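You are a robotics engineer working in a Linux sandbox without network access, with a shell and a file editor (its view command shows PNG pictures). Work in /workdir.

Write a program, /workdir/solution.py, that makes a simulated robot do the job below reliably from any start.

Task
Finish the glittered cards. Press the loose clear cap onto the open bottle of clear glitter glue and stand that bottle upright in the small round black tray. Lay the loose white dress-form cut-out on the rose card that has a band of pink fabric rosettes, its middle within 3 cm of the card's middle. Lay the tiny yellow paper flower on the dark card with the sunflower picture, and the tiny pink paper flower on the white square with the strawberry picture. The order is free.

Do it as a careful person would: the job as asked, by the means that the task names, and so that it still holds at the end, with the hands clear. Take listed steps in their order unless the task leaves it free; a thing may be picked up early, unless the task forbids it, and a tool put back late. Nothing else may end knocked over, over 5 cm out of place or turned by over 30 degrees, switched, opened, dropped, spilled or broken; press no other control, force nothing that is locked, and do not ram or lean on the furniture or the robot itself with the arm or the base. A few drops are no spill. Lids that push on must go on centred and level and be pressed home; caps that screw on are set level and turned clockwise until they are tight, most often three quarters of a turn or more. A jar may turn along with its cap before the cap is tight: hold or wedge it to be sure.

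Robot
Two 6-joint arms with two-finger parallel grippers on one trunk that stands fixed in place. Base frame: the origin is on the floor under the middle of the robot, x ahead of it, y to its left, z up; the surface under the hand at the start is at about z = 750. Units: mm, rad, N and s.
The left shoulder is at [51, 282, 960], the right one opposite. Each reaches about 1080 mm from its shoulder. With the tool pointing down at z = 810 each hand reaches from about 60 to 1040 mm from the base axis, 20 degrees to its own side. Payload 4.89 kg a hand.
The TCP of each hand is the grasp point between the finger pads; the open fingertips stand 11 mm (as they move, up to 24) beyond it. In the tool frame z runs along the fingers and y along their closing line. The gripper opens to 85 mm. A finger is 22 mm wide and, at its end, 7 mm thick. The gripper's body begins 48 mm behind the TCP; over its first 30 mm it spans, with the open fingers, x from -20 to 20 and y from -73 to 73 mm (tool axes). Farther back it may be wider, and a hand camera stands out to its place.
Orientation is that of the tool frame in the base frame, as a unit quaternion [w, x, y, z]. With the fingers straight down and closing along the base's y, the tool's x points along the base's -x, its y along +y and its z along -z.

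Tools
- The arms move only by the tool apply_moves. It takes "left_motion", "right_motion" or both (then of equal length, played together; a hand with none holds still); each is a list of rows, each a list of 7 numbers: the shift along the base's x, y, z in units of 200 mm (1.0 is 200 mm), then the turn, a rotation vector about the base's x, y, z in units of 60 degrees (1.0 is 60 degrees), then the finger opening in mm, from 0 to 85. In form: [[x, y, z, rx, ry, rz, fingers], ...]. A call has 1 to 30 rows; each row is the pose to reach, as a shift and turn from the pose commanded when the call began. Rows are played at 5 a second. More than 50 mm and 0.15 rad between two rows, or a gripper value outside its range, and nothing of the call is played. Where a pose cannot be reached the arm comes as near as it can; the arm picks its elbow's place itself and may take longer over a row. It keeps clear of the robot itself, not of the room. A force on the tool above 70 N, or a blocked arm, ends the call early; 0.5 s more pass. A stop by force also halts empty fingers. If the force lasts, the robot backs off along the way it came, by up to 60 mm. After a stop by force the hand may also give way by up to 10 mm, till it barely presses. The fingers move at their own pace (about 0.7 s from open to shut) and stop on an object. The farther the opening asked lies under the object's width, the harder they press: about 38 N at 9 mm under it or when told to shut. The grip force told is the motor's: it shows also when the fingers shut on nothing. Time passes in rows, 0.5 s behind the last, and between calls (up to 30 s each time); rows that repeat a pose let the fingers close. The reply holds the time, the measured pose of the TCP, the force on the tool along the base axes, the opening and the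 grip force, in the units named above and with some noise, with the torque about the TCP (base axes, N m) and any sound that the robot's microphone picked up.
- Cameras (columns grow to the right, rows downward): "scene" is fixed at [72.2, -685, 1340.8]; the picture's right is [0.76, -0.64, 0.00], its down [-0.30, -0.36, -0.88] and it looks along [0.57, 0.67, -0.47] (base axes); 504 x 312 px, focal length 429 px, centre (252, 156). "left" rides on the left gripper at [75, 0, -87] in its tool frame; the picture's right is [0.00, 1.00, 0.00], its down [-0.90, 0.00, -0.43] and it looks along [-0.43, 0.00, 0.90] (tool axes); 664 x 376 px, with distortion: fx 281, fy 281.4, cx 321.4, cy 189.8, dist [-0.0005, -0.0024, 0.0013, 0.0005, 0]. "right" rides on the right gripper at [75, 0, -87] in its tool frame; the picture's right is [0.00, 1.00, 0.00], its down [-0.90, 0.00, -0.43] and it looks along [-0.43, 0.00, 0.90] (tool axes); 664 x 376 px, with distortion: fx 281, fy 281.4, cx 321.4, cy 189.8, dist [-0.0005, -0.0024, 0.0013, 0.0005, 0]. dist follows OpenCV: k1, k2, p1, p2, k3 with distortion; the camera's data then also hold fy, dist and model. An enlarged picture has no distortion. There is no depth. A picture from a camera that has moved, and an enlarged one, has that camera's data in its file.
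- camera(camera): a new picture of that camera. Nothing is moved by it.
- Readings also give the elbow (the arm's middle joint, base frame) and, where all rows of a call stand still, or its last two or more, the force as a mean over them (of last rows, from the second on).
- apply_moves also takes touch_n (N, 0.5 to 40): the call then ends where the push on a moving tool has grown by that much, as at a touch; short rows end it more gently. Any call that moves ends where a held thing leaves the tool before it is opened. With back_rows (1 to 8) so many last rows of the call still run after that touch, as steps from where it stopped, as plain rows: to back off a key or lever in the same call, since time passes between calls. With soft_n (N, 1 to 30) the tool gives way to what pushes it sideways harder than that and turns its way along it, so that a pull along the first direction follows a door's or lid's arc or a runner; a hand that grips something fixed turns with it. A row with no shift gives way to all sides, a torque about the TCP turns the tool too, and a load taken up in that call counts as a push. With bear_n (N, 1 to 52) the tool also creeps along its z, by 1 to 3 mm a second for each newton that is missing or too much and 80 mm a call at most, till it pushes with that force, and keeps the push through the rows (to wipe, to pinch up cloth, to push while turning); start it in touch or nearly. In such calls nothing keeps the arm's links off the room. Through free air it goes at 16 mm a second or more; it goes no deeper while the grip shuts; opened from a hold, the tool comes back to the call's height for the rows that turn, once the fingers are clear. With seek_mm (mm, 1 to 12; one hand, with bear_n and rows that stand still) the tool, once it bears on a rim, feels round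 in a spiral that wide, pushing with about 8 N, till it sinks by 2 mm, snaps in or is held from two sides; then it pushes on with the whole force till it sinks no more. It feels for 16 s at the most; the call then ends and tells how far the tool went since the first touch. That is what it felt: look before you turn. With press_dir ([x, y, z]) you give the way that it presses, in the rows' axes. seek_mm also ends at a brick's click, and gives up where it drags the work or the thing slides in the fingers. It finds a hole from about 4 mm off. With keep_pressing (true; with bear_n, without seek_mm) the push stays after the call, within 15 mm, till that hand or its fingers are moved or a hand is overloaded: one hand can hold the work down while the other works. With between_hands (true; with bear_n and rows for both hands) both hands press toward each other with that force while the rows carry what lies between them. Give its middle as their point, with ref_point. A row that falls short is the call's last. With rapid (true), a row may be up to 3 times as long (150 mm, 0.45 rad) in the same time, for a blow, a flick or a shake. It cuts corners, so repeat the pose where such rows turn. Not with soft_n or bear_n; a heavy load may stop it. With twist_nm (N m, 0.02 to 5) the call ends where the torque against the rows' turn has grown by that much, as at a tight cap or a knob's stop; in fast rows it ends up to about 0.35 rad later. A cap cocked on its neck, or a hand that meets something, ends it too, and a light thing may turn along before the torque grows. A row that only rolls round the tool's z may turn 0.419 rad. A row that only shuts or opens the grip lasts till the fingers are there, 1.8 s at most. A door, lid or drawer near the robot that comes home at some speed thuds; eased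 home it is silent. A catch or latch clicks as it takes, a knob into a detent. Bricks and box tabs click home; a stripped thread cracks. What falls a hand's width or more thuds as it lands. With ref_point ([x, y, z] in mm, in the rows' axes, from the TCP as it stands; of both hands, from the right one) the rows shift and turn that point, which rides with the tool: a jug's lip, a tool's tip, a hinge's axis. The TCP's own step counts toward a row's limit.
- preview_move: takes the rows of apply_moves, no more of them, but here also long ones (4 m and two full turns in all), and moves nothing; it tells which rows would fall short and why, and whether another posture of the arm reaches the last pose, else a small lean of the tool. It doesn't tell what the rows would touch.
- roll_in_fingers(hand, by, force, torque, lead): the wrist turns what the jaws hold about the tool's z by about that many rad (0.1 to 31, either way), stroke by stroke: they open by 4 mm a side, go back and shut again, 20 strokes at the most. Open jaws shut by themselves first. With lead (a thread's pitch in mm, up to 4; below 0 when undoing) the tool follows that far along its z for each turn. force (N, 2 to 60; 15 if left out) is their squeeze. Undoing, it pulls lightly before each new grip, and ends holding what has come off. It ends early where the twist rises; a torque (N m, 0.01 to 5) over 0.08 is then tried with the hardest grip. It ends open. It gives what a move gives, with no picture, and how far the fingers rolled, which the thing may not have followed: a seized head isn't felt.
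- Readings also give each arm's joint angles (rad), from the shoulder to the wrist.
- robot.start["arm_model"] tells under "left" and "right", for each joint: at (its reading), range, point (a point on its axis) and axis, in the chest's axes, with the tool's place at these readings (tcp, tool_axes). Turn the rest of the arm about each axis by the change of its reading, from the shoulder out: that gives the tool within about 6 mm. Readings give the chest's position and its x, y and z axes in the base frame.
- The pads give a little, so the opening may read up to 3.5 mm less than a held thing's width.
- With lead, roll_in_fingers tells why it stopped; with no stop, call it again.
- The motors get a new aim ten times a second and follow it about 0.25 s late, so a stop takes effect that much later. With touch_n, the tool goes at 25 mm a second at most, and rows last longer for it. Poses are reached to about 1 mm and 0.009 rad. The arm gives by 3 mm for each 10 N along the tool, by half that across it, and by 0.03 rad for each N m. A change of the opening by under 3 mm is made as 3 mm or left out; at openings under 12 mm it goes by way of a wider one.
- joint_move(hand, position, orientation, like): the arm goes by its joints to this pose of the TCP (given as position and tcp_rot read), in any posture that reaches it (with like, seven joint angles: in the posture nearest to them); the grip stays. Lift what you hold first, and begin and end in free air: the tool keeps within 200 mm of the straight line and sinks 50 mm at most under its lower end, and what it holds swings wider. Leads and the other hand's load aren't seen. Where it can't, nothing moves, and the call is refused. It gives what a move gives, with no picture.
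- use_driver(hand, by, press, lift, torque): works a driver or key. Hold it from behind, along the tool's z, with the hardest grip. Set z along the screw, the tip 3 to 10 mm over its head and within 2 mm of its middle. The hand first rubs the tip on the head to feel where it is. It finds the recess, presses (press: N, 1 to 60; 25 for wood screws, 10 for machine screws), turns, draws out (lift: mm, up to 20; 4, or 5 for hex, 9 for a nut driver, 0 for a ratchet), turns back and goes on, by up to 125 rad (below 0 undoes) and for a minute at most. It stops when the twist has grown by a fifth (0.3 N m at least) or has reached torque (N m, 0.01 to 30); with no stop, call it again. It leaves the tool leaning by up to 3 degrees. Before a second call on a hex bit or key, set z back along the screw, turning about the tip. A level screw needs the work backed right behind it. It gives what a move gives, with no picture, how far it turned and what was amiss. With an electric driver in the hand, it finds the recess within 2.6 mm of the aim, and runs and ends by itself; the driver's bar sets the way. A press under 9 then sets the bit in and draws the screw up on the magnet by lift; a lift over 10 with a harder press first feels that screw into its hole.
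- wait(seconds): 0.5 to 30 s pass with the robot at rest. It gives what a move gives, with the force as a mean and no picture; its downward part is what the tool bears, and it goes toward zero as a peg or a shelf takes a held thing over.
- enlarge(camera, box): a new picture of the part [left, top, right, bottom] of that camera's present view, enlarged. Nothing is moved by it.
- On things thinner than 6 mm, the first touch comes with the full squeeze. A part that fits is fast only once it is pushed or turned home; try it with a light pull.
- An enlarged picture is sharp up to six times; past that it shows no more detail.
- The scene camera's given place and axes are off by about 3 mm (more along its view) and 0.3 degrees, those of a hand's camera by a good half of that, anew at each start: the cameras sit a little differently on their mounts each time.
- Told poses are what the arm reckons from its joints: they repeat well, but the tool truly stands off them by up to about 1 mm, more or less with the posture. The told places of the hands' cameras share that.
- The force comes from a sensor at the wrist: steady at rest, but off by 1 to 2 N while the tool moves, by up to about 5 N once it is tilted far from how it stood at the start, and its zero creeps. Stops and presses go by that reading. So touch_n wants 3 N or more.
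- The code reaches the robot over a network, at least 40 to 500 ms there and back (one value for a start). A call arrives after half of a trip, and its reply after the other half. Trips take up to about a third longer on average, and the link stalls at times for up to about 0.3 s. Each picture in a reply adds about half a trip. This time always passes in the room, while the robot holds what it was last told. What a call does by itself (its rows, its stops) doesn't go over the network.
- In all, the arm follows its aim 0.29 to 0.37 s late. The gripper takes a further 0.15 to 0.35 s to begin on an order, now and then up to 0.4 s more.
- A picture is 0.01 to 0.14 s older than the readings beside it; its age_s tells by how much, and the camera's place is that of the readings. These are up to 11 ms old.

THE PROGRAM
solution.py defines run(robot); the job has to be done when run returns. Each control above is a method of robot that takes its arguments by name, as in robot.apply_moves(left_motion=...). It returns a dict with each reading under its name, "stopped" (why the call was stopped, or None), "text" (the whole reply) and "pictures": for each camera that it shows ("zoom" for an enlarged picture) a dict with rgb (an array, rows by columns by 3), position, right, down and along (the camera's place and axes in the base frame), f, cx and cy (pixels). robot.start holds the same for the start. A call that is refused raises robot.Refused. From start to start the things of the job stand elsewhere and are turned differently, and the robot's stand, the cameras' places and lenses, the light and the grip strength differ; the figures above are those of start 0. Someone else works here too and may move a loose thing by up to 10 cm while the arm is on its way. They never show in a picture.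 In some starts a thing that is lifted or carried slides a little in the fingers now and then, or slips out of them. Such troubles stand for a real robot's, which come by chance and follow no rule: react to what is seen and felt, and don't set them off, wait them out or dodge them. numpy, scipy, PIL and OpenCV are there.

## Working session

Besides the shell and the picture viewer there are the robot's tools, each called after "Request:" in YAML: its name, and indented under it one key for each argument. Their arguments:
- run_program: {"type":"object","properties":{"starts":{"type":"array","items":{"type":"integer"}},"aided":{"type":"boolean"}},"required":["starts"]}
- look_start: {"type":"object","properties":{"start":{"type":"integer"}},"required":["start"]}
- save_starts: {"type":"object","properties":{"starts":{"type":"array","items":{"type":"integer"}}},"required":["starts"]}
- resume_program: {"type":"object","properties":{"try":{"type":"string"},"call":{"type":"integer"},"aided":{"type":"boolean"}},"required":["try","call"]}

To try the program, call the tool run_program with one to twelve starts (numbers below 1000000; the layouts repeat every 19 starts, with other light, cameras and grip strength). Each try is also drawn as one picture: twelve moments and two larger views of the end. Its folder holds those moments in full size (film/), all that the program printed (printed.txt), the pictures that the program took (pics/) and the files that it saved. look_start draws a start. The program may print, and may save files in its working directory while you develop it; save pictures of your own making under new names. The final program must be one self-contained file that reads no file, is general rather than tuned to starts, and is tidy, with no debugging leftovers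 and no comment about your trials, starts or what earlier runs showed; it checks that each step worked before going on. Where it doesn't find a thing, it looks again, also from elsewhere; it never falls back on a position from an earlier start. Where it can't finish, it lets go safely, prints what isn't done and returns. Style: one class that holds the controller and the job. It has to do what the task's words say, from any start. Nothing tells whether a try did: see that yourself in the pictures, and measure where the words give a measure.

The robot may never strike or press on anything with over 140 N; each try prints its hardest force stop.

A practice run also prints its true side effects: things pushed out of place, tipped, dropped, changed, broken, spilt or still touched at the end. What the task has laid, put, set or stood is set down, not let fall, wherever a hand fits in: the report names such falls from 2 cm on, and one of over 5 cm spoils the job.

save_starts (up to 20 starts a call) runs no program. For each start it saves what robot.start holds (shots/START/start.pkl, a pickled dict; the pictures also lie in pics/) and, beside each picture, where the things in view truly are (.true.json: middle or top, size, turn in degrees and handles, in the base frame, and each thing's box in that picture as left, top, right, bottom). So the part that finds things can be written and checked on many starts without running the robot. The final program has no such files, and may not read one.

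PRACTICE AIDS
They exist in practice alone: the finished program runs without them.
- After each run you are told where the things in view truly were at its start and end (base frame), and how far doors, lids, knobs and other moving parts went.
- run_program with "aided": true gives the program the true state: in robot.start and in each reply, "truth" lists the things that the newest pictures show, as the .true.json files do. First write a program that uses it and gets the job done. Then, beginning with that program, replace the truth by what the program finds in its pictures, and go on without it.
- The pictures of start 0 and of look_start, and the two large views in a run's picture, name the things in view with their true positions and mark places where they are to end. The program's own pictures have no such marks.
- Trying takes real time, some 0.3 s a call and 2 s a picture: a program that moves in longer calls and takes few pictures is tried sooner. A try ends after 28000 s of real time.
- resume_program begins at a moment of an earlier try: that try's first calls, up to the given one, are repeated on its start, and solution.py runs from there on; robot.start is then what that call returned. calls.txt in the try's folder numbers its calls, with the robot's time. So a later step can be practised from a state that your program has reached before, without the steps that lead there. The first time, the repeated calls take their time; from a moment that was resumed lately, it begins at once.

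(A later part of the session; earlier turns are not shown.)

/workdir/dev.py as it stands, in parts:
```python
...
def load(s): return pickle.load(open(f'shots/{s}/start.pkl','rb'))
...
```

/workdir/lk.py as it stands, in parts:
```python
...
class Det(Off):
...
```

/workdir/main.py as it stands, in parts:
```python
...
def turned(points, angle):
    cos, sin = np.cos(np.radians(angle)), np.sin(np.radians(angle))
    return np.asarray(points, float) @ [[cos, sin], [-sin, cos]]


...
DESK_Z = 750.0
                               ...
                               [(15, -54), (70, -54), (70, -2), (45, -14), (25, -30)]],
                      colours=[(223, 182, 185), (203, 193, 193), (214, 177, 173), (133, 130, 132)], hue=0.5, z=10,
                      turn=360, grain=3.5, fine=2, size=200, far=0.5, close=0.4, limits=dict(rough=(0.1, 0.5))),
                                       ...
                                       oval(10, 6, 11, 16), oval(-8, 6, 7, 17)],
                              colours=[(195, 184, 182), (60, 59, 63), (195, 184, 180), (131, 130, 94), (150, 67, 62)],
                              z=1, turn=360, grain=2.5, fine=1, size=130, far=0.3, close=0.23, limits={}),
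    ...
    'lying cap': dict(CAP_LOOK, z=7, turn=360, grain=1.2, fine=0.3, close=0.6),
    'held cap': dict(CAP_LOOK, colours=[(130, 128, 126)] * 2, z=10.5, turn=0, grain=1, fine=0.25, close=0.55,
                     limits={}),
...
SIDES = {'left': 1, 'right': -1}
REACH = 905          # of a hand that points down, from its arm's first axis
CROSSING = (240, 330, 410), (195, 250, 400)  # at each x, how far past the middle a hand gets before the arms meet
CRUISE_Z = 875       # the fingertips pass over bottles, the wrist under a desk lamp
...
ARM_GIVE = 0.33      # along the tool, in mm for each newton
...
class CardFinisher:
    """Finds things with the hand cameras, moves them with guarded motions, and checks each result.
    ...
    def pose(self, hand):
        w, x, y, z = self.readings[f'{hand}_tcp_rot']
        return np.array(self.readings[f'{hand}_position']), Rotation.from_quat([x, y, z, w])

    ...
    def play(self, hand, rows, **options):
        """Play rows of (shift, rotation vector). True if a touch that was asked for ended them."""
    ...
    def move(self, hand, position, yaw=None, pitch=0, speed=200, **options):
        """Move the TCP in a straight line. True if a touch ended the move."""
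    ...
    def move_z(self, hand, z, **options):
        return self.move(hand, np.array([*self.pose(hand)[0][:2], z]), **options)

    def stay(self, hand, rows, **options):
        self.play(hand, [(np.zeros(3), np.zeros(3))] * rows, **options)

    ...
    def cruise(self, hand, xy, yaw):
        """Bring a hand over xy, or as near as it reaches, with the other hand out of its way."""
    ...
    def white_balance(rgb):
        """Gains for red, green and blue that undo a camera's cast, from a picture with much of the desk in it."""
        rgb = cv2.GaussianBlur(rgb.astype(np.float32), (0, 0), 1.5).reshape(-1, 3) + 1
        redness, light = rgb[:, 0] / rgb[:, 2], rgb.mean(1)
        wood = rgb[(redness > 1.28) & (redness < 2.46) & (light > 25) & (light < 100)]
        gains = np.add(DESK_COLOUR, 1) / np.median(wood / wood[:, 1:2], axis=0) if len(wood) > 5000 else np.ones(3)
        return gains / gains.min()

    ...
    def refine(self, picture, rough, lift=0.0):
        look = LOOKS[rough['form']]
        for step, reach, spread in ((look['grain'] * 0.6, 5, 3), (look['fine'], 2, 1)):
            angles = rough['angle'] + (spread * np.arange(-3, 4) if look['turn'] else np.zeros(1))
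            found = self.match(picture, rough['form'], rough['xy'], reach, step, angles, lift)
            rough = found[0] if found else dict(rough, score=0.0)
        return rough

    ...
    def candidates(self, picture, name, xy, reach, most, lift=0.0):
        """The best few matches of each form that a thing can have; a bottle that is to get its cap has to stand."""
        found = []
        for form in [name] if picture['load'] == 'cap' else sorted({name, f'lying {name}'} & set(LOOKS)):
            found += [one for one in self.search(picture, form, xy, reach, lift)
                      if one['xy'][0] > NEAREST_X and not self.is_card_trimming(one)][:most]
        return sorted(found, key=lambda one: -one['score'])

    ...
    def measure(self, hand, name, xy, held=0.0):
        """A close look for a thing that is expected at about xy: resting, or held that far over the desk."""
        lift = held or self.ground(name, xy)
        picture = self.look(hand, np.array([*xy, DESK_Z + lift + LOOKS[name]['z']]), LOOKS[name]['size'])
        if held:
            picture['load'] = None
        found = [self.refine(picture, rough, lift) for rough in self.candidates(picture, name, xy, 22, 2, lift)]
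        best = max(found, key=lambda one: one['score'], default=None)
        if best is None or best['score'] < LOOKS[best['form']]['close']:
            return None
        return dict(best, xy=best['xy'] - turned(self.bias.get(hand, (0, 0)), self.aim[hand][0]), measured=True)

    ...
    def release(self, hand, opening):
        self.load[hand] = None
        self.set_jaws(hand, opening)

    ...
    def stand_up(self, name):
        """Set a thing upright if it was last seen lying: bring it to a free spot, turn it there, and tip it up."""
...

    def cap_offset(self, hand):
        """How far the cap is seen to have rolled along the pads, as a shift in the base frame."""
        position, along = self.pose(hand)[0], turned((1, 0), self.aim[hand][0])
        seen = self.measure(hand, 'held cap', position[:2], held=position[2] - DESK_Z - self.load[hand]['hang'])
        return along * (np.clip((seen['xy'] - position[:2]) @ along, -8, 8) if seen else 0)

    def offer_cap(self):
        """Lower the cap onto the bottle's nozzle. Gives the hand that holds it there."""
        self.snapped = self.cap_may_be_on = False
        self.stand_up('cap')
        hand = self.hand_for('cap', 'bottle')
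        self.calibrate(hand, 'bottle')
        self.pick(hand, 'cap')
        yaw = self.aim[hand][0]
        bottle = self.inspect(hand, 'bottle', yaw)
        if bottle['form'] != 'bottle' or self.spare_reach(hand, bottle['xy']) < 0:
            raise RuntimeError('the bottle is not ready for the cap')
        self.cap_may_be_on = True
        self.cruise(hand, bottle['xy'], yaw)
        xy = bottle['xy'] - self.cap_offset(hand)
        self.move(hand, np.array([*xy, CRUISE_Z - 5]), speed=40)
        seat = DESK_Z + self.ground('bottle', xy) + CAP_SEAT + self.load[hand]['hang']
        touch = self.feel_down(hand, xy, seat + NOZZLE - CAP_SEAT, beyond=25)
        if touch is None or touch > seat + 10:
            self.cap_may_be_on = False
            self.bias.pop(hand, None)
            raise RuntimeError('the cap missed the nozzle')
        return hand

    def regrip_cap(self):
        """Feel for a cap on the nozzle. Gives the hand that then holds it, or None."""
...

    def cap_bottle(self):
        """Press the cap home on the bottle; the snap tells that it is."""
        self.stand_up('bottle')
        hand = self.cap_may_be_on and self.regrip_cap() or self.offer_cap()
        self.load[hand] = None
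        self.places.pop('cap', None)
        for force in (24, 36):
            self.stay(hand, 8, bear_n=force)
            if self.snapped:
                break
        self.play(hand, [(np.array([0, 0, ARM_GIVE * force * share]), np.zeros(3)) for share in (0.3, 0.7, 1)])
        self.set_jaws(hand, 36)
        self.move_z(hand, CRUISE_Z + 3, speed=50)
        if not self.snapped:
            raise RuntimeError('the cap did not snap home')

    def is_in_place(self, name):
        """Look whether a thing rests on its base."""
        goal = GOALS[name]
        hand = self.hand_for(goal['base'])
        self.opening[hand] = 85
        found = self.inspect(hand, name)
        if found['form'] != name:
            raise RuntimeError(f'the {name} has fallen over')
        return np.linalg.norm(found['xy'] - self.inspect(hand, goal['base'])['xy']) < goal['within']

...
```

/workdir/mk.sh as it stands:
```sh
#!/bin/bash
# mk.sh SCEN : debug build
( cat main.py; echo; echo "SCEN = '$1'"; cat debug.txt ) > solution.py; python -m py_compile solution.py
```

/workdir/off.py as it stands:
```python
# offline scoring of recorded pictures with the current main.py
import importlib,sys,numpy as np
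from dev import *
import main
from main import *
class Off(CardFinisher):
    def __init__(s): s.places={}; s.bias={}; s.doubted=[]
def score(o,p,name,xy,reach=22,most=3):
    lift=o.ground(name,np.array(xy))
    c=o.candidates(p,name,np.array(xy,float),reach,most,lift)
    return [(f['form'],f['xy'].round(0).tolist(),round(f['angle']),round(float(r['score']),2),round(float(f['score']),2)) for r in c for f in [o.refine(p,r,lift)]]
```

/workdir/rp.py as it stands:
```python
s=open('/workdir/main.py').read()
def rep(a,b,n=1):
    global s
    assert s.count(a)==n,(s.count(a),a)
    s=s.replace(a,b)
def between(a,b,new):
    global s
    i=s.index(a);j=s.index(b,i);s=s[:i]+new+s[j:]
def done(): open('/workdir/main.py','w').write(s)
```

```bash
cd /workdir && python - <<'EOF'
from rp import *
rep("(131, 130, 94), (150, 67, 62)]","(131, 130, 94), (162, 67, 60)]")
rep("[(223, 182, 185), (203, 193, 193), (214, 177, 173), (133, 130, 132)]","[(227, 182, 185), (203, 193, 193), (222, 177, 173), (133, 130, 132)]")
rep("colours=[(130, 128, 126)] * 2","colours=[(135, 128, 124)] * 2")
rep("""        if held:
            picture['load'] = None
        found = [self.refine(picture, rough, lift) for rough in self.candidates(picture, name, xy, 22, 2, lift)]
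""","""        if held:
            picture['load'] = None
        matches = self.candidates(picture, name, xy, 7 if held else 22, 2, lift)
        found = [self.refine(picture, rough, lift) for rough in matches]
""")
between("    def cap_offset(self, hand):","    def offer_cap(self):",'''    def cap_offset(self, hand):
        """How far the cap is seen to have rolled along the pads, as a shift in the base frame."""
        position, yaw = self.pose(hand)[0], self.aim[hand][0]
        seen = self.measure(hand, 'held cap', position[:2], held=position[2] - DESK_Z - self.load[hand]['hang'])
        along, across = turned(seen['xy'] - position[:2], -yaw) if seen else (0, 0)
        between_pads = abs(along) < 8 and abs(across) < 3
        return turned((along if between_pads else 0, 0), yaw)

''')
between("    def cap_bottle(self):","    def is_in_place(self, name):",'''    def cap_bottle(self):
        """Press the cap home on the bottle; the snap tells that it is. Without one, the hand keeps hold of the cap."""
        self.stand_up('bottle')
        hand = self.cap_may_be_on and self.regrip_cap() or self.offer_cap()
        for force in (24, 36):
            self.stay(hand, 8, bear_n=force)
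            if self.snapped:
                break
        self.play(hand, [(np.array([0, 0, ARM_GIVE * force * share]), np.zeros(3)) for share in (0.3, 0.7, 1)])
        if not self.snapped:
            self.bias.pop(hand, None)
            raise RuntimeError('the cap did not snap home')
        self.places.pop('cap', None)
        self.release(hand, 36)
        self.move_z(hand, CRUISE_Z + 3, speed=50)

''')
done()
EOF
grep -n "self.places\[name\] = dict(self.places\[name\]" main.py; cat probe.py | head -40
python - <<'EOF'
from lk import *
p=pic('runs/032_start52/pics/038_zoom.png');p['gap']=13.6;p['load']=None
for wb in (0,1):
    if wb: p['rgb']=np.minimum(p['rgb']*CardFinisher.white_balance(pic('runs/032_start52/pics/000_right.png')['rgb']),255)
    o=Det()
    for reach in (22,7):
        print(wb,reach,[(f['xy'].round(1),round(float(f['score']),2)) for f in [o.refine(p,r,98.6) for r in o.candidates(p,'held cap',np.array([418.5,-104.7]),reach,2,98.6)]])
EOF
```

```text
180:            self.places[name] = dict(self.places[name], xy=start + way * (1 - RUN_ON / max(RUN_ON, np.hypot(*way))))
852:            self.places[name] = dict(self.places[name], xy=origin)
s=open('/workdir/main.py').read()
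s=s.replace("        miss += sum(max(0, low","        self.info = dict(values, miss=miss*10)\n        miss += sum(max(0, low")
s=s.replace("                    score = fits[p, q]","                    self.info = {}\n                    score = fits[p, q]").replace("angle=angle, score=score","angle=angle, score=score, edge=fits[p, q] / shown, **self.info")
exec(s)
v=CardFinisher.__new__(CardFinisher);v.places={}
F_=['score','edge','miss','contrast','rough','blend','stain']
def row(f): return '%-14s %s %4.0f '%(f.get('form'),np.round(f.get('xy',0),1),f.get('angle',0))+' '.join('%s %.2f'%(k[:4],f.get(k,0)) for k in F_)
0 22 [(array([406.2, -84.6]), 0.63), (array([ 416.9, -103.1]), 0.64)]
0 7 [(array([ 416.9, -103.1]), 0.64)]
1 22 [(array([406.2, -84.6]), 0.63), (array([ 416.9, -103.1]), 0.75)]
1 7 [(array([ 416.9, -103.1]), 0.75)]
```

```bash
cd /workdir && (cat main.py; cat <<'EOF'

def run(robot):
    c = CardFinisher(robot)
    for hand, side in SIDES.items():
        for yaw in ((0, -60, 60) if hand == 'left' else (0,)):
            out = []
            for x in (300, 340, 380, 420, 460, 520):
                try:
                    c.cruise(hand, np.array([x, -150.0 * side]), yaw)
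                    c.move(hand, np.array([x, -460.0 * side, CRUISE_Z]))
                except RuntimeError:
                    pass
                out.append(np.round(c.pose(hand)[0][:2]).astype(int).tolist())
            print(hand, yaw, out)
        c.cruise(hand, np.array([450, 0.0]), 0)
EOF
) > solution.py
```

```text
(no output)
```

Request:
run_program:
  starts: [53]
  aided: true

```text
start 53: the program ran to its end; ended at 130 s after 55 calls; force stops 0; side effects: none; picture: runs/035_start53/film.png
truly, at the start (base frame, mm): glitter glue bottle middle [402.0, -334.0, 791.0], turned 174.0 degrees; paint tray top [834.0, 117.0, 757.0], turned -90.0 degrees; chipboard dress form middle [488.0, 30.0, 752.0], turned -90.0 degrees; paper flower middle [530.0, -70.0, 753.0], turned -90.0 degrees; sunflower card middle [708.0, -149.0, 751.0], turned -92.0 degrees; paper flower middle [430.0, -70.0, 753.0], turned -90.0 degrees; strawberry card topper middle [826.0, -234.0, 750.0], turned -100.0 degrees; chiffon rosette middle [567.0, -320.0, 755.0]; glitter glue cap middle [450.0, -250.0, 760.0], turned -90.0 degrees; chiffon rosette middle [558.0, -381.0, 755.0]; left trim rosette middle [711.0, -1.0, 760.0]; paper pad middle [614.0, 196.0, 752.0], turned -109.0 degrees; old card front middle [655.0, -465.0, 750.0], turned -94.0 degrees; middle trim rosette middle [721.0, -37.0, 761.0]; coloured pencil middle [728.0, -371.0, 753.0], turned -168.0 degrees; card kit pack middle [662.0, 221.0, 756.0], turned -109.0 degrees
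truly, at the end (base frame, mm): glitter glue bottle middle [402.0, -334.0, 791.0], turned 174.0 degrees; paint tray top [834.0, 117.0, 757.0], turned -90.0 degrees; chipboard dress form middle [488.0, 30.0, 752.0], turned -90.0 degrees; rose card middle [775.0, -22.0, 758.0], turned -74.0 degrees; paper flower middle [530.0, -70.0, 753.0], turned -90.0 degrees; sunflower card middle [708.0, -149.0, 751.0], turned -92.0 degrees; paper flower middle [430.0, -70.0, 753.0], turned -90.0 degrees; strawberry card topper middle [826.0, -234.0, 750.0], turned -100.0 degrees; glitter glue cap middle [450.0, -250.0, 760.0], turned -90.0 degrees; paper pad middle [614.0, 196.0, 752.0], turned -109.0 degrees; left trim rosette middle [711.0, -1.0, 760.0]; middle trim rosette middle [721.0, -37.0, 761.0]; right trim rosette middle [733.0, -74.0, 762.0]; card kit pack middle [662.0, 221.0, 756.0], turned -109.0 degrees; sealed kraft envelope middle [709.0, -161.0, 750.0], turned -92.0 degrees; front flap middle [772.0, -16.0, 760.0], turned to -0.0 degrees (shut 0.0, open 175.0)
truly, parts that move: front flap turns from 0 (shut) to 175 (open) degrees: -0 at the start, -0 to -0 on the way, -0 at the end; punch lever turns from 0 (shut) to 20 (open) degrees: -0 at the start, -0 to -0 on the way, -0 at the end; punch ram slides from 0 (shut) to 16 (open) mm: -0 at the start, -0 to -0 on the way, -0 at the end
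left 0 [[300, -253], [340, -278], [380, -434], [419, -418], [459, -400], [519, -367]]
left -60 [[300, -259], [339, -449], [379, -432], [419, -420], [459, -400], [520, -367]]
left 60 [[300, -211], [340, -449], [380, -432], [419, -420], [459, -398], [519, -367]]
right 0 [[300, 252], [339, 277], [379, 435], [420, 416], [458, 401], [519, 366]]
```

```bash
cd /workdir && python - <<'EOF'
from rp import *
rep("(195, 250, 400)  #","(195, 250, 350)  #")
done()
EOF
./mk.sh short
```

```text
(no output)
```

Request:
run_program:
  starts: [52,53,55,1016]
  aided: true

```text
start 52: the program ran to its end; ended at 150 s after 58 calls; force stops 0; side effects: none; picture: runs/036_start52/film.png
truly, at the start (base frame, mm): glitter glue bottle middle [418.0, -105.0, 791.0], turned -77.0 degrees; paint tray top [834.0, 217.0, 757.0], turned -90.0 degrees; chipboard dress form middle [488.0, 130.0, 752.0], turned -90.0 degrees; rose card middle [775.0, 78.0, 758.0], turned -74.0 degrees; paper flower middle [530.0, 30.0, 753.0], turned -90.0 degrees; sunflower card middle [708.0, -49.0, 751.0], turned -92.0 degrees; paper flower middle [430.0, 30.0, 753.0], turned -90.0 degrees; strawberry card topper middle [826.0, -134.0, 750.0], turned -100.0 degrees; chiffon rosette middle [558.0, -281.0, 755.0]; old card front middle [655.0, -365.0, 750.0], turned -94.0 degrees; chiffon rosette middle [566.0, -220.0, 755.0]; coloured pencil middle [728.0, -271.0, 753.0], turned -168.0 degrees; paper pad middle [614.0, 296.0, 752.0], turned -110.0 degrees; glitter glue cap middle [838.0, -275.0, 826.0], turned -102.0 degrees; glitter glue cap middle [850.0, -335.0, 826.0], turned -102.0 degrees; card kit pack middle [662.0, 321.0, 756.0], turned -110.0 degrees
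truly, at the end (base frame, mm): glitter glue bottle middle [835.0, 218.0, 798.0], turned -77.0 degrees; paint tray top [834.0, 217.0, 757.0], turned -90.0 degrees; chipboard dress form middle [488.0, 130.0, 752.0], turned -90.0 degrees; rose card middle [775.0, 78.0, 758.0], turned -74.0 degrees; paper flower middle [530.0, 30.0, 753.0], turned -90.0 degrees; sunflower card middle [708.0, -49.0, 751.0], turned -92.0 degrees; paper flower middle [430.0, 30.0, 753.0], turned -90.0 degrees; strawberry card topper middle [826.0, -134.0, 750.0], turned -100.0 degrees; glitter glue cap middle [835.0, 218.0, 832.0], turned -90.0 degrees; paint tray middle [834.0, 217.0, 761.0], turned -90.0 degrees; control key middle [893.0, 174.0, 770.0], slid to -0.0 (shut 0.0, open 3.0); glitter pot lid middle [837.0, 288.0, 771.0], turned -90.0 degrees; shift key middle [913.0, 165.0, 770.0], slid to -0.0 (shut 0.0, open 3.0); fn key middle [893.0, 149.0, 770.0], slid to -0.0 (shut 0.0, open 3.0); silver glitter pot middle [837.0, 288.0, 761.0], turned -90.0 degrees; caps lock key middle [932.0, 170.0, 770.0], slid to -0.0 (shut 0.0, open 3.0)
truly, parts that move: punch lever turns from 0 (shut) to 20 (open) degrees: -0 at the start, -0 to -0 on the way, -0 at the end; punch ram slides from 0 (shut) to 16 (open) mm: -0 at the start, -0 to -0 on the way, -0 at the end; control key slides from 0 (shut) to 3 (open) mm: -0 at the start, -0 to -0 on the way, -0 at the end; shift key slides from 0 (shut) to 3 (open) mm: -0 at the start, -0 to -0 on the way, -0 at the end; fn key slides from 0 (shut) to 3 (open) mm: -0 at the start, -0 to -0 on the way, -0 at the end; caps lock key slides from 0 (shut) to 3 (open) mm: -0 at the start, -0 to -0 on the way, -0 at the end; scale on key slides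 from 0 (shut) to 1 (open) mm: -0 at the start, -0 to -0 on the way, -0 at the end; front flap turns from 0 (shut) to 175 (open) degrees: -0 at the start, -0 to -0 on the way, -0 at the end

start 53: the program ran to its end; ended at 148 s after 58 calls; force stops 0; side effects: none; picture: runs/036_start53/film.png
truly, at the start (base frame, mm): glitter glue bottle middle [402.0, -334.0, 791.0], turned 174.0 degrees; paint tray top [834.0, 117.0, 757.0], turned -90.0 degrees; chipboard dress form middle [488.0, 30.0, 752.0], turned -90.0 degrees; paper flower middle [530.0, -70.0, 753.0], turned -90.0 degrees; sunflower card middle [708.0, -149.0, 751.0], turned -92.0 degrees; paper flower middle [430.0, -70.0, 753.0], turned -90.0 degrees; strawberry card topper middle [826.0, -234.0, 750.0], turned -100.0 degrees; chiffon rosette middle [567.0, -320.0, 755.0]; glitter glue cap middle [450.0, -250.0, 760.0], turned -90.0 degrees; chiffon rosette middle [558.0, -381.0, 755.0]; left trim rosette middle [711.0, -1.0, 760.0]; paper pad middle [614.0, 196.0, 752.0], turned -109.0 degrees; old card front middle [655.0, -465.0, 750.0], turned -94.0 degrees; middle trim rosette middle [721.0, -37.0, 761.0]; coloured pencil middle [728.0, -371.0, 753.0], turned -168.0 degrees; card kit pack middle [662.0, 221.0, 756.0], turned -109.0 degrees
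truly, at the end (base frame, mm): glitter glue bottle middle [834.0, 116.0, 798.0], turned 173.0 degrees; paint tray top [834.0, 117.0, 757.0], turned -90.0 degrees; chipboard dress form middle [488.0, 30.0, 752.0], turned -90.0 degrees; rose card middle [775.0, -22.0, 758.0], turned -74.0 degrees; paper flower middle [530.0, -70.0, 753.0], turned -90.0 degrees; sunflower card middle [708.0, -149.0, 751.0], turned -92.0 degrees; strawberry card topper middle [826.0, -234.0, 750.0], turned -100.0 degrees; glitter glue cap middle [834.0, 116.0, 832.0], turned -107.0 degrees; paint tray middle [834.0, 117.0, 761.0], turned -90.0 degrees; control key middle [893.0, 74.0, 770.0], slid to -0.0 (shut 0.0, open 3.0); glitter pot lid middle [837.0, 189.0, 771.0], turned -90.0 degrees; fn key middle [893.0, 49.0, 770.0], slid to -0.0 (shut 0.0, open 3.0); shift key middle [913.0, 65.0, 770.0], slid to -0.0 (shut 0.0, open 3.0); silver glitter pot middle [837.0, 188.0, 761.0], turned -90.0 degrees; scale on key middle [864.0, 40.0, 760.0], slid to -0.0 (shut 0.0, open 1.0); powder jar lid middle [778.0, 180.0, 776.0], turned -90.0 degrees
truly, parts that move: punch lever turns from 0 (shut) to 20 (open) degrees: -0 at the start, -0 to -0 on the way, -0 at the end; punch ram slides from 0 (shut) to 16 (open) mm: -0 at the start, -0 to -0 on the way, -0 at the end; control key slides from 0 (shut) to 3 (open) mm: -0 at the start, -0 to -0 on the way, -0 at the end; fn key slides from 0 (shut) to 3 (open) mm: -0 at the start, -0 to -0 on the way, -0 at the end; shift key slides from 0 (shut) to 3 (open) mm: -0 at the start, -0 to -0 on the way, -0 at the end; scale on key slides from 0 (shut) to 1 (open) mm: -0 at the start, -0 to -0 on the way, -0 at the end; front flap turns from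 0 (shut) to 175 (open) degrees: -0 at the start, -0 to -0 on the way, -0 at the end

start 55: the program ran to its end; ended at 205 s after 86 calls; force stops 0; side effects: none; picture: runs/036_start55/film.png
truly, at the start (base frame, mm): glitter glue bottle middle [330.0, -367.0, 791.0], turned -32.0 degrees; paint tray top [834.0, 67.0, 757.0], turned -90.0 degrees; chipboard dress form middle [488.0, -20.0, 752.0], turned -90.0 degrees; rose card middle [775.0, -72.0, 758.0], turned -74.0 degrees; paper flower middle [530.0, -120.0, 753.0], turned -90.0 degrees; sunflower card middle [708.0, -199.0, 751.0], turned -92.0 degrees; paper flower middle [430.0, -120.0, 753.0], turned -90.0 degrees; strawberry card topper middle [826.0, -284.0, 750.0], turned -100.0 degrees; chiffon rosette middle [558.0, -431.0, 755.0]; chiffon rosette middle [567.0, -370.0, 755.0]; glitter glue cap middle [450.0, -300.0, 760.0], turned -90.0 degrees; old card front middle [655.0, -515.0, 750.0], turned -94.0 degrees; paper pad middle [614.0, 146.0, 752.0], turned -109.0 degrees; coloured pencil middle [728.0, -421.0, 753.0], turned -168.0 degrees; chiffon ribbon middle [562.0, -698.0, 750.0], its own corners [[534.0, -586.0, 750.0], [534.0, -808.0, 751.0], [584.0, -810.0, 750.0], [584.0, -588.0, 750.0]], 100% lying open; card kit pack middle [662.0, 171.0, 756.0], turned -109.0 degrees
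truly, at the end (base frame, mm): glitter glue bottle middle [833.0, 67.0, 798.0], turned -25.0 degrees; paint tray top [834.0, 67.0, 757.0], turned -90.0 degrees; chipboard dress form middle [488.0, -20.0, 752.0], turned -90.0 degrees; rose card middle [775.0, -72.0, 758.0], turned -74.0 degrees; paper flower middle [530.0, -120.0, 753.0], turned -90.0 degrees; sunflower card middle [708.0, -199.0, 751.0], turned -92.0 degrees; strawberry card topper middle [826.0, -284.0, 750.0], turned -100.0 degrees; glitter glue cap middle [833.0, 67.0, 832.0], turned -85.0 degrees; paint tray middle [834.0, 67.0, 761.0], turned -90.0 degrees; control key middle [893.0, 24.0, 770.0], slid to -0.0 (shut 0.0, open 3.0); glitter pot lid middle [837.0, 139.0, 771.0], turned -90.0 degrees; shift key middle [913.0, 15.0, 770.0], slid to -0.0 (shut 0.0, open 3.0); fn key middle [893.0, -1.0, 770.0], slid to -0.0 (shut 0.0, open 3.0); silver glitter pot middle [837.0, 138.0, 761.0], turned -90.0 degrees; powder jar lid middle [778.0, 130.0, 776.0], turned -90.0 degrees; caps lock key middle [932.0, 20.0, 770.0], slid to -0.0 (shut 0.0, open 3.0)
truly, parts that move: punch lever turns from 0 (shut) to 20 (open) degrees: -0 at the start, -0 to -0 on the way, -0 at the end; punch ram slides from 0 (shut) to 16 (open) mm: -0 at the start, -0 to -0 on the way, -0 at the end; front flap turns from 0 (shut) to 175 (open) degrees: -0 at the start, -0 to -0 on the way, -0 at the end; control key slides from 0 (shut) to 3 (open) mm: -0 at the start, -0 to -0 on the way, -0 at the end; fn key slides from 0 (shut) to 3 (open) mm: -0 at the start, -0 to -0 on the way, -0 at the end; shift key slides from 0 (shut) to 3 (open) mm: -0 at the start, -0 to -0 on the way, -0 at the end; scale on key slides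 from 0 (shut) to 1 (open) mm: -0 at the start, -0 to -0 on the way, -0 at the end; caps lock key slides from 0 (shut) to 3 (open) mm: -0 at the start, -0 to -0 on the way, -0 at the end
Setback: the bottle slipped out of the fingers.

start 1016: the program ran to its end; ended at 155 s after 60 calls; force stops 0; side effects: none; picture: runs/036_start1016/film.png
truly, at the start (base frame, mm): glitter glue bottle middle [459.0, 133.0, 791.0], turned -54.0 degrees; paint tray top [834.0, 267.0, 757.0], turned -90.0 degrees; chipboard dress form middle [488.0, 180.0, 752.0], turned -90.0 degrees; rose card middle [776.0, 128.0, 758.0], turned -74.0 degrees; paper flower middle [530.0, 80.0, 753.0], turned -90.0 degrees; sunflower card middle [708.0, 1.0, 751.0], turned -92.0 degrees; paper flower middle [430.0, 80.0, 753.0], turned -90.0 degrees; strawberry card topper middle [826.0, -84.0, 750.0], turned -100.0 degrees; chiffon rosette middle [566.0, -170.0, 755.0]; chiffon rosette middle [558.0, -231.0, 755.0]; paper pad middle [614.0, 346.0, 752.0], turned -110.0 degrees; glitter glue cap middle [450.0, -100.0, 760.0], turned -90.0 degrees; card kit pack middle [662.0, 371.0, 756.0], turned -110.0 degrees; old card front middle [655.0, -315.0, 750.0], turned -94.0 degrees; coloured pencil middle [728.0, -221.0, 753.0], turned -168.0 degrees; blush rosette middle [772.0, 340.0, 786.0]
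truly, at the end (base frame, mm): glitter glue bottle middle [833.0, 267.0, 798.0], turned -98.0 degrees; paint tray top [834.0, 267.0, 757.0], turned -90.0 degrees; chipboard dress form middle [488.0, 180.0, 752.0], turned -90.0 degrees; rose card middle [776.0, 128.0, 758.0], turned -74.0 degrees; paper flower middle [530.0, 80.0, 753.0], turned -90.0 degrees; sunflower card middle [708.0, 1.0, 751.0], turned -92.0 degrees; paper flower middle [430.0, 80.0, 753.0], turned -90.0 degrees; strawberry card topper middle [826.0, -84.0, 750.0], turned -100.0 degrees; glitter glue cap middle [833.0, 267.0, 832.0], turned -135.0 degrees; paint tray middle [834.0, 267.0, 761.0], turned -90.0 degrees; control key middle [893.0, 224.0, 770.0], slid to -0.0 (shut 0.0, open 3.0); glitter pot lid middle [837.0, 338.0, 771.0], turned -90.0 degrees; fn key middle [893.0, 199.0, 770.0], slid to -0.0 (shut 0.0, open 3.0); shift key middle [913.0, 215.0, 770.0], slid to -0.0 (shut 0.0, open 3.0); silver glitter pot middle [837.0, 338.0, 761.0], turned -90.0 degrees; powder jar lid middle [778.0, 330.0, 776.0], turned -90.0 degrees
truly, parts that move: punch lever turns from 0 (shut) to 20 (open) degrees: -0 at the start, -0 to -0 on the way, -0 at the end; punch ram slides from 0 (shut) to 16 (open) mm: -0 at the start, -0 to -0 on the way, -0 at the end; front flap turns from 0 (shut) to 175 (open) degrees: -0 at the start, -0 to -0 on the way, -0 at the end; control key slides from 0 (shut) to 3 (open) mm: -0 at the start, -0 to -0 on the way, -0 at the end; fn key slides from 0 (shut) to 3 (open) mm: -0 at the start, -0 to -0 on the way, -0 at the end; shift key slides from 0 (shut) to 3 (open) mm: -0 at the start, -0 to -0 on the way, -0 at the end; scale on key slides from 0 (shut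) to 1 (open) mm: -0 at the start, -0 to -0 on the way, -0 at the end
```

```bash
cd /workdir && ./mk.sh miss8,short
```

```text
(no output)
```

Request:
run_program:
  starts: [52,56,1002]
  aided: true

```text
start 52: the program ran to its end; ended at 204 s after 84 calls; force stops 0; side effects: none; picture: runs/037_start52/film.png
truly, at the start (base frame, mm): glitter glue bottle middle [418.0, -105.0, 791.0], turned -77.0 degrees; paint tray top [834.0, 217.0, 757.0], turned -90.0 degrees; chipboard dress form middle [488.0, 130.0, 752.0], turned -90.0 degrees; rose card middle [775.0, 78.0, 758.0], turned -74.0 degrees; paper flower middle [530.0, 30.0, 753.0], turned -90.0 degrees; sunflower card middle [708.0, -49.0, 751.0], turned -92.0 degrees; paper flower middle [430.0, 30.0, 753.0], turned -90.0 degrees; strawberry card topper middle [826.0, -134.0, 750.0], turned -100.0 degrees; chiffon rosette middle [558.0, -281.0, 755.0]; old card front middle [655.0, -365.0, 750.0], turned -94.0 degrees; chiffon rosette middle [566.0, -220.0, 755.0]; coloured pencil middle [728.0, -271.0, 753.0], turned -168.0 degrees; paper pad middle [614.0, 296.0, 752.0], turned -110.0 degrees; glitter glue cap middle [838.0, -275.0, 826.0], turned -102.0 degrees; glitter glue cap middle [850.0, -335.0, 826.0], turned -102.0 degrees; card kit pack middle [662.0, 321.0, 756.0], turned -110.0 degrees
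truly, at the end (base frame, mm): glitter glue bottle middle [833.0, 216.0, 798.0], turned -77.0 degrees; paint tray top [834.0, 217.0, 757.0], turned -90.0 degrees; chipboard dress form middle [488.0, 130.0, 752.0], turned -90.0 degrees; rose card middle [775.0, 78.0, 758.0], turned -74.0 degrees; paper flower middle [530.0, 30.0, 753.0], turned -90.0 degrees; sunflower card middle [708.0, -49.0, 751.0], turned -92.0 degrees; paper flower middle [430.0, 30.0, 753.0], turned -90.0 degrees; strawberry card topper middle [826.0, -134.0, 750.0], turned -100.0 degrees; glitter glue cap middle [833.0, 216.0, 832.0], turned -90.0 degrees; paint tray middle [834.0, 217.0, 761.0], turned -90.0 degrees; control key middle [893.0, 174.0, 770.0], slid to -0.0 (shut 0.0, open 3.0); glitter pot lid middle [837.0, 288.0, 771.0], turned -90.0 degrees; shift key middle [913.0, 165.0, 770.0], slid to -0.0 (shut 0.0, open 3.0); fn key middle [893.0, 149.0, 770.0], slid to -0.0 (shut 0.0, open 3.0); silver glitter pot middle [837.0, 288.0, 761.0], turned -90.0 degrees; caps lock key middle [932.0, 170.0, 770.0], slid to -0.0 (shut 0.0, open 3.0)
truly, parts that move: punch lever turns from 0 (shut) to 20 (open) degrees: -0 at the start, -0 to -0 on the way, -0 at the end; punch ram slides from 0 (shut) to 16 (open) mm: -0 at the start, -0 to -0 on the way, -0 at the end; control key slides from 0 (shut) to 3 (open) mm: -0 at the start, -0 to -0 on the way, -0 at the end; shift key slides from 0 (shut) to 3 (open) mm: -0 at the start, -0 to -0 on the way, -0 at the end; fn key slides from 0 (shut) to 3 (open) mm: -0 at the start, -0 to -0 on the way, -0 at the end; caps lock key slides from 0 (shut) to 3 (open) mm: -0 at the start, -0 to -0 on the way, -0 at the end; scale on key slides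 from 0 (shut) to 1 (open) mm: -0 at the start, -0 to -0 on the way, -0 at the end; front flap turns from 0 (shut) to 175 (open) degrees: -0 at the start, -0 to -0 on the way, -0 at the end
Setback: the cap missed the nozzle.

start 56: the program ran to its end; ended at 210 s after 89 calls; force stops 1, the hardest at 70 N; side effects: none; picture: runs/037_start56/film.png
truly, at the start (base frame, mm): glitter glue bottle middle [284.0, -274.0, 791.0], turned 56.0 degrees; paint tray top [784.0, 117.0, 757.0], turned -90.0 degrees; chipboard dress form middle [438.0, 30.0, 752.0], turned -90.0 degrees; paper flower middle [480.0, -70.0, 753.0], turned -90.0 degrees; sunflower card middle [658.0, -149.0, 751.0], turned -92.0 degrees; paper flower middle [380.0, -70.0, 753.0], turned -90.0 degrees; strawberry card topper middle [776.0, -234.0, 750.0], turned -100.0 degrees; paper pad middle [564.0, 196.0, 752.0], turned -109.0 degrees; card kit pack middle [612.0, 221.0, 756.0], turned -109.0 degrees; blush rosette middle [722.0, 190.0, 786.0]; cream rosette middle [686.0, 223.0, 767.0]; powder jar lid middle [728.0, 180.0, 776.0], turned -90.0 degrees; left trim rosette middle [661.0, -1.0, 760.0]; chipboard tag middle [710.0, 127.0, 756.0], turned -90.0 degrees; chipboard ring middle [725.0, 113.0, 756.0], turned -90.0 degrees; embossing powder jar middle [728.0, 180.0, 766.0], turned -90.0 degrees
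truly, at the end (base frame, mm): glitter glue bottle middle [784.0, 118.0, 798.0], turned 56.0 degrees; paint tray top [784.0, 117.0, 757.0], turned -90.0 degrees; chipboard dress form middle [438.0, 30.0, 752.0], turned -90.0 degrees; rose card middle [725.0, -22.0, 758.0], turned -74.0 degrees; sunflower card middle [658.0, -149.0, 751.0], turned -92.0 degrees; strawberry card topper middle [776.0, -234.0, 750.0], turned -100.0 degrees; glitter glue cap middle [784.0, 118.0, 832.0], turned -90.0 degrees; paint tray middle [784.0, 117.0, 761.0], turned -90.0 degrees; control key middle [843.0, 74.0, 770.0], slid to -0.0 (shut 0.0, open 3.0); glitter pot lid middle [787.0, 189.0, 771.0], turned -90.0 degrees; shift key middle [863.0, 65.0, 770.0], slid to -0.0 (shut 0.0, open 3.0); fn key middle [843.0, 49.0, 770.0], slid to -0.0 (shut 0.0, open 3.0); silver glitter pot middle [787.0, 189.0, 761.0], turned -90.0 degrees; caps lock key middle [882.0, 70.0, 770.0], slid to -0.0 (shut 0.0, open 3.0); powder jar lid middle [728.0, 180.0, 776.0], turned -90.0 degrees; scale on key middle [814.0, 40.0, 760.0], slid to -0.0 (shut 0.0, open 1.0)
truly, parts that move: punch lever turns from 0 (shut) to 20 (open) degrees: -0 at the start, -0 to -0 on the way, -0 at the end; punch ram slides from 0 (shut) to 16 (open) mm: -0 at the start, -0 to -0 on the way, -0 at the end; control key slides from 0 (shut) to 3 (open) mm: -0 at the start, -0 to -0 on the way, -0 at the end; fn key slides from 0 (shut) to 3 (open) mm: -0 at the start, -0 to -0 on the way, -0 at the end; shift key slides from 0 (shut) to 3 (open) mm: -0 at the start, -0 to -0 on the way, -0 at the end; scale on key slides from 0 (shut) to 1 (open) mm: -0 at the start, -0 to -0 on the way, -0 at the end; front flap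 turns from 0 (shut) to 175 (open) degrees: -0 at the start, -0 to -0 on the way, -0 at the end; caps lock key slides from 0 (shut) to 3 (open) mm: -0 at the start, -0 to -0 on the way, -0 at the end
Setback: the right hand was stopped: stopped in row 4 (right hand): the force on the tool passed its limit at 70 N (the readings are from after the stop); the commanded pose is now the measured one.

start 1002: the program ran to its end; ended at 221 s after 94 calls; force stops 0; side effects: none; picture: runs/037_start1002/film.png
truly, at the start (base frame, mm): glitter glue bottle middle [418.0, -105.0, 791.0], turned -77.0 degrees; paint tray top [834.0, 217.0, 757.0], turned -90.0 degrees; chipboard dress form middle [488.0, 130.0, 752.0], turned -90.0 degrees; paper flower middle [530.0, 30.0, 753.0], turned -90.0 degrees; sunflower card middle [708.0, -49.0, 751.0], turned -92.0 degrees; paper flower middle [430.0, 30.0, 753.0], turned -90.0 degrees; strawberry card topper middle [826.0, -134.0, 750.0], turned -100.0 degrees; paper pad middle [614.0, 296.0, 752.0], turned -110.0 degrees; card kit pack middle [662.0, 321.0, 756.0], turned -110.0 degrees; left trim rosette middle [711.0, 99.0, 760.0]; blush rosette middle [772.0, 290.0, 786.0]; chiffon rosette middle [558.0, -281.0, 755.0]; cream rosette middle [736.0, 323.0, 767.0]; chiffon rosette middle [566.0, -220.0, 755.0]; powder jar lid middle [778.0, 280.0, 776.0], turned -90.0 degrees; chipboard tag middle [760.0, 226.0, 756.0], turned -90.0 degrees
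truly, at the end (base frame, mm): glitter glue bottle middle [832.0, 218.0, 798.0], turned -78.0 degrees; paint tray top [834.0, 217.0, 757.0], turned -90.0 degrees; chipboard dress form middle [488.0, 130.0, 752.0], turned -90.0 degrees; rose card middle [775.0, 78.0, 758.0], turned -74.0 degrees; paper flower middle [530.0, 30.0, 753.0], turned -90.0 degrees; sunflower card middle [708.0, -49.0, 751.0], turned -92.0 degrees; strawberry card topper middle [826.0, -134.0, 750.0], turned -100.0 degrees; glitter glue cap middle [832.0, 218.0, 832.0], turned -91.0 degrees; paint tray middle [834.0, 217.0, 761.0], turned -90.0 degrees; control key middle [893.0, 174.0, 770.0], slid to -0.0 (shut 0.0, open 3.0); glitter pot lid middle [837.0, 288.0, 771.0], turned -90.0 degrees; fn key middle [893.0, 149.0, 770.0], slid to -0.0 (shut 0.0, open 3.0); shift key middle [913.0, 165.0, 770.0], slid to -0.0 (shut 0.0, open 3.0); silver glitter pot middle [837.0, 288.0, 761.0], turned -90.0 degrees; powder jar lid middle [778.0, 280.0, 776.0], turned -90.0 degrees; blush rosette middle [772.0, 290.0, 786.0]
truly, parts that move: punch lever turns from 0 (shut) to 20 (open) degrees: -0 at the start, -0 to -0 on the way, -0 at the end; punch ram slides from 0 (shut) to 16 (open) mm: -0 at the start, -0 to -0 on the way, -0 at the end; control key slides from 0 (shut) to 3 (open) mm: -0 at the start, -0 to -0 on the way, -0 at the end; fn key slides from 0 (shut) to 3 (open) mm: -0 at the start, -0 to -0 on the way, -0 at the end; shift key slides from 0 (shut) to 3 (open) mm: -0 at the start, -0 to -0 on the way, -0 at the end; scale on key slides from 0 (shut) to 1 (open) mm: -0 at the start, -0 to -0 on the way, -0 at the end; front flap turns from 0 (shut) to 175 (open) degrees: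 -0 at the start, -0 to -0 on the way, -0 at the end
Setback: the cap did not snap home.
```

Request:
save_starts:
  starts: [1020,1021,1022,1023,1024,1025,1026,1027,1028,1029,1030,1031,1032,1033,1034,1035,1036,1037,1038,1039]

```text
shots/1020: start.pkl, pics/000_scene.true.json, pics/000_right.true.json, pics/000_left.true.json
shots/1021: start.pkl, pics/000_scene.true.json, pics/000_right.true.json, pics/000_left.true.json
shots/1022: start.pkl, pics/000_scene.true.json, pics/000_right.true.json, pics/000_left.true.json
shots/1023: start.pkl, pics/000_scene.true.json, pics/000_right.true.json, pics/000_left.true.json
shots/1024: start.pkl, pics/000_scene.true.json, pics/000_right.true.json, pics/000_left.true.json
shots/1025: start.pkl, pics/000_scene.true.json, pics/000_right.true.json, pics/000_left.true.json
shots/1026: start.pkl, pics/000_scene.true.json, pics/000_right.true.json, pics/000_left.true.json
shots/1027: start.pkl, pics/000_scene.true.json, pics/000_right.true.json, pics/000_left.true.json
shots/1028: start.pkl, pics/000_scene.true.json, pics/000_right.true.json, pics/000_left.true.json
shots/1029: start.pkl, pics/000_scene.true.json, pics/000_right.true.json, pics/000_left.true.json
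shots/1030: start.pkl, pics/000_scene.true.json, pics/000_right.true.json, pics/000_left.true.json
shots/1031: start.pkl, pics/000_scene.true.json, pics/000_right.true.json, pics/000_left.true.json
shots/1032: start.pkl, pics/000_scene.true.json, pics/000_right.true.json, pics/000_left.true.json
shots/1033: start.pkl, pics/000_scene.true.json, pics/000_right.true.json, pics/000_left.true.json
shots/1034: start.pkl, pics/000_scene.true.json, pics/000_right.true.json, pics/000_left.true.json
shots/1035: start.pkl, pics/000_scene.true.json, pics/000_right.true.json, pics/000_left.true.json
shots/1036: start.pkl, pics/000_scene.true.json, pics/000_right.true.json, pics/000_left.true.json
shots/1037: start.pkl, pics/000_scene.true.json, pics/000_right.true.json, pics/000_left.true.json
shots/1038: start.pkl, pics/000_scene.true.json, pics/000_right.true.json, pics/000_left.true.json
shots/1039: start.pkl, pics/000_scene.true.json, pics/000_right.true.json, pics/000_left.true.json
```

Request:
save_starts:
  starts: [1040,1041,1042,1043,1044,1045,1046,1047,1048,1049,1050,1051,1052,1053,1054,1055,1056,1057,1058,1059]

```text
shots/1040: start.pkl, pics/000_scene.true.json, pics/000_right.true.json, pics/000_left.true.json
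shots/1041: start.pkl, pics/000_scene.true.json, pics/000_right.true.json, pics/000_left.true.json
shots/1042: start.pkl, pics/000_scene.true.json, pics/000_right.true.json, pics/000_left.true.json
shots/1043: start.pkl, pics/000_scene.true.json, pics/000_right.true.json, pics/000_left.true.json
shots/1044: start.pkl, pics/000_scene.true.json, pics/000_right.true.json, pics/000_left.true.json
shots/1045: start.pkl, pics/000_scene.true.json, pics/000_right.true.json, pics/000_left.true.json
shots/1046: start.pkl, pics/000_scene.true.json, pics/000_right.true.json, pics/000_left.true.json
shots/1047: start.pkl, pics/000_scene.true.json, pics/000_right.true.json, pics/000_left.true.json
shots/1048: start.pkl, pics/000_scene.true.json, pics/000_right.true.json, pics/000_left.true.json
shots/1049: start.pkl, pics/000_scene.true.json, pics/000_right.true.json, pics/000_left.true.json
shots/1050: start.pkl, pics/000_scene.true.json, pics/000_right.true.json, pics/000_left.true.json
shots/1051: start.pkl, pics/000_scene.true.json, pics/000_right.true.json, pics/000_left.true.json
shots/1052: start.pkl, pics/000_scene.true.json, pics/000_right.true.json, pics/000_left.true.json
shots/1053: start.pkl, pics/000_scene.true.json, pics/000_right.true.json, pics/000_left.true.json
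shots/1054: start.pkl, pics/000_scene.true.json, pics/000_right.true.json, pics/000_left.true.json
shots/1055: start.pkl, pics/000_scene.true.json, pics/000_right.true.json, pics/000_left.true.json
shots/1056: start.pkl, pics/000_scene.true.json, pics/000_right.true.json, pics/000_left.true.json
shots/1057: start.pkl, pics/000_scene.true.json, pics/000_right.true.json, pics/000_left.true.json
shots/1058: start.pkl, pics/000_scene.true.json, pics/000_right.true.json, pics/000_left.true.json
shots/1059: start.pkl, pics/000_scene.true.json, pics/000_right.true.json, pics/000_left.true.json
```

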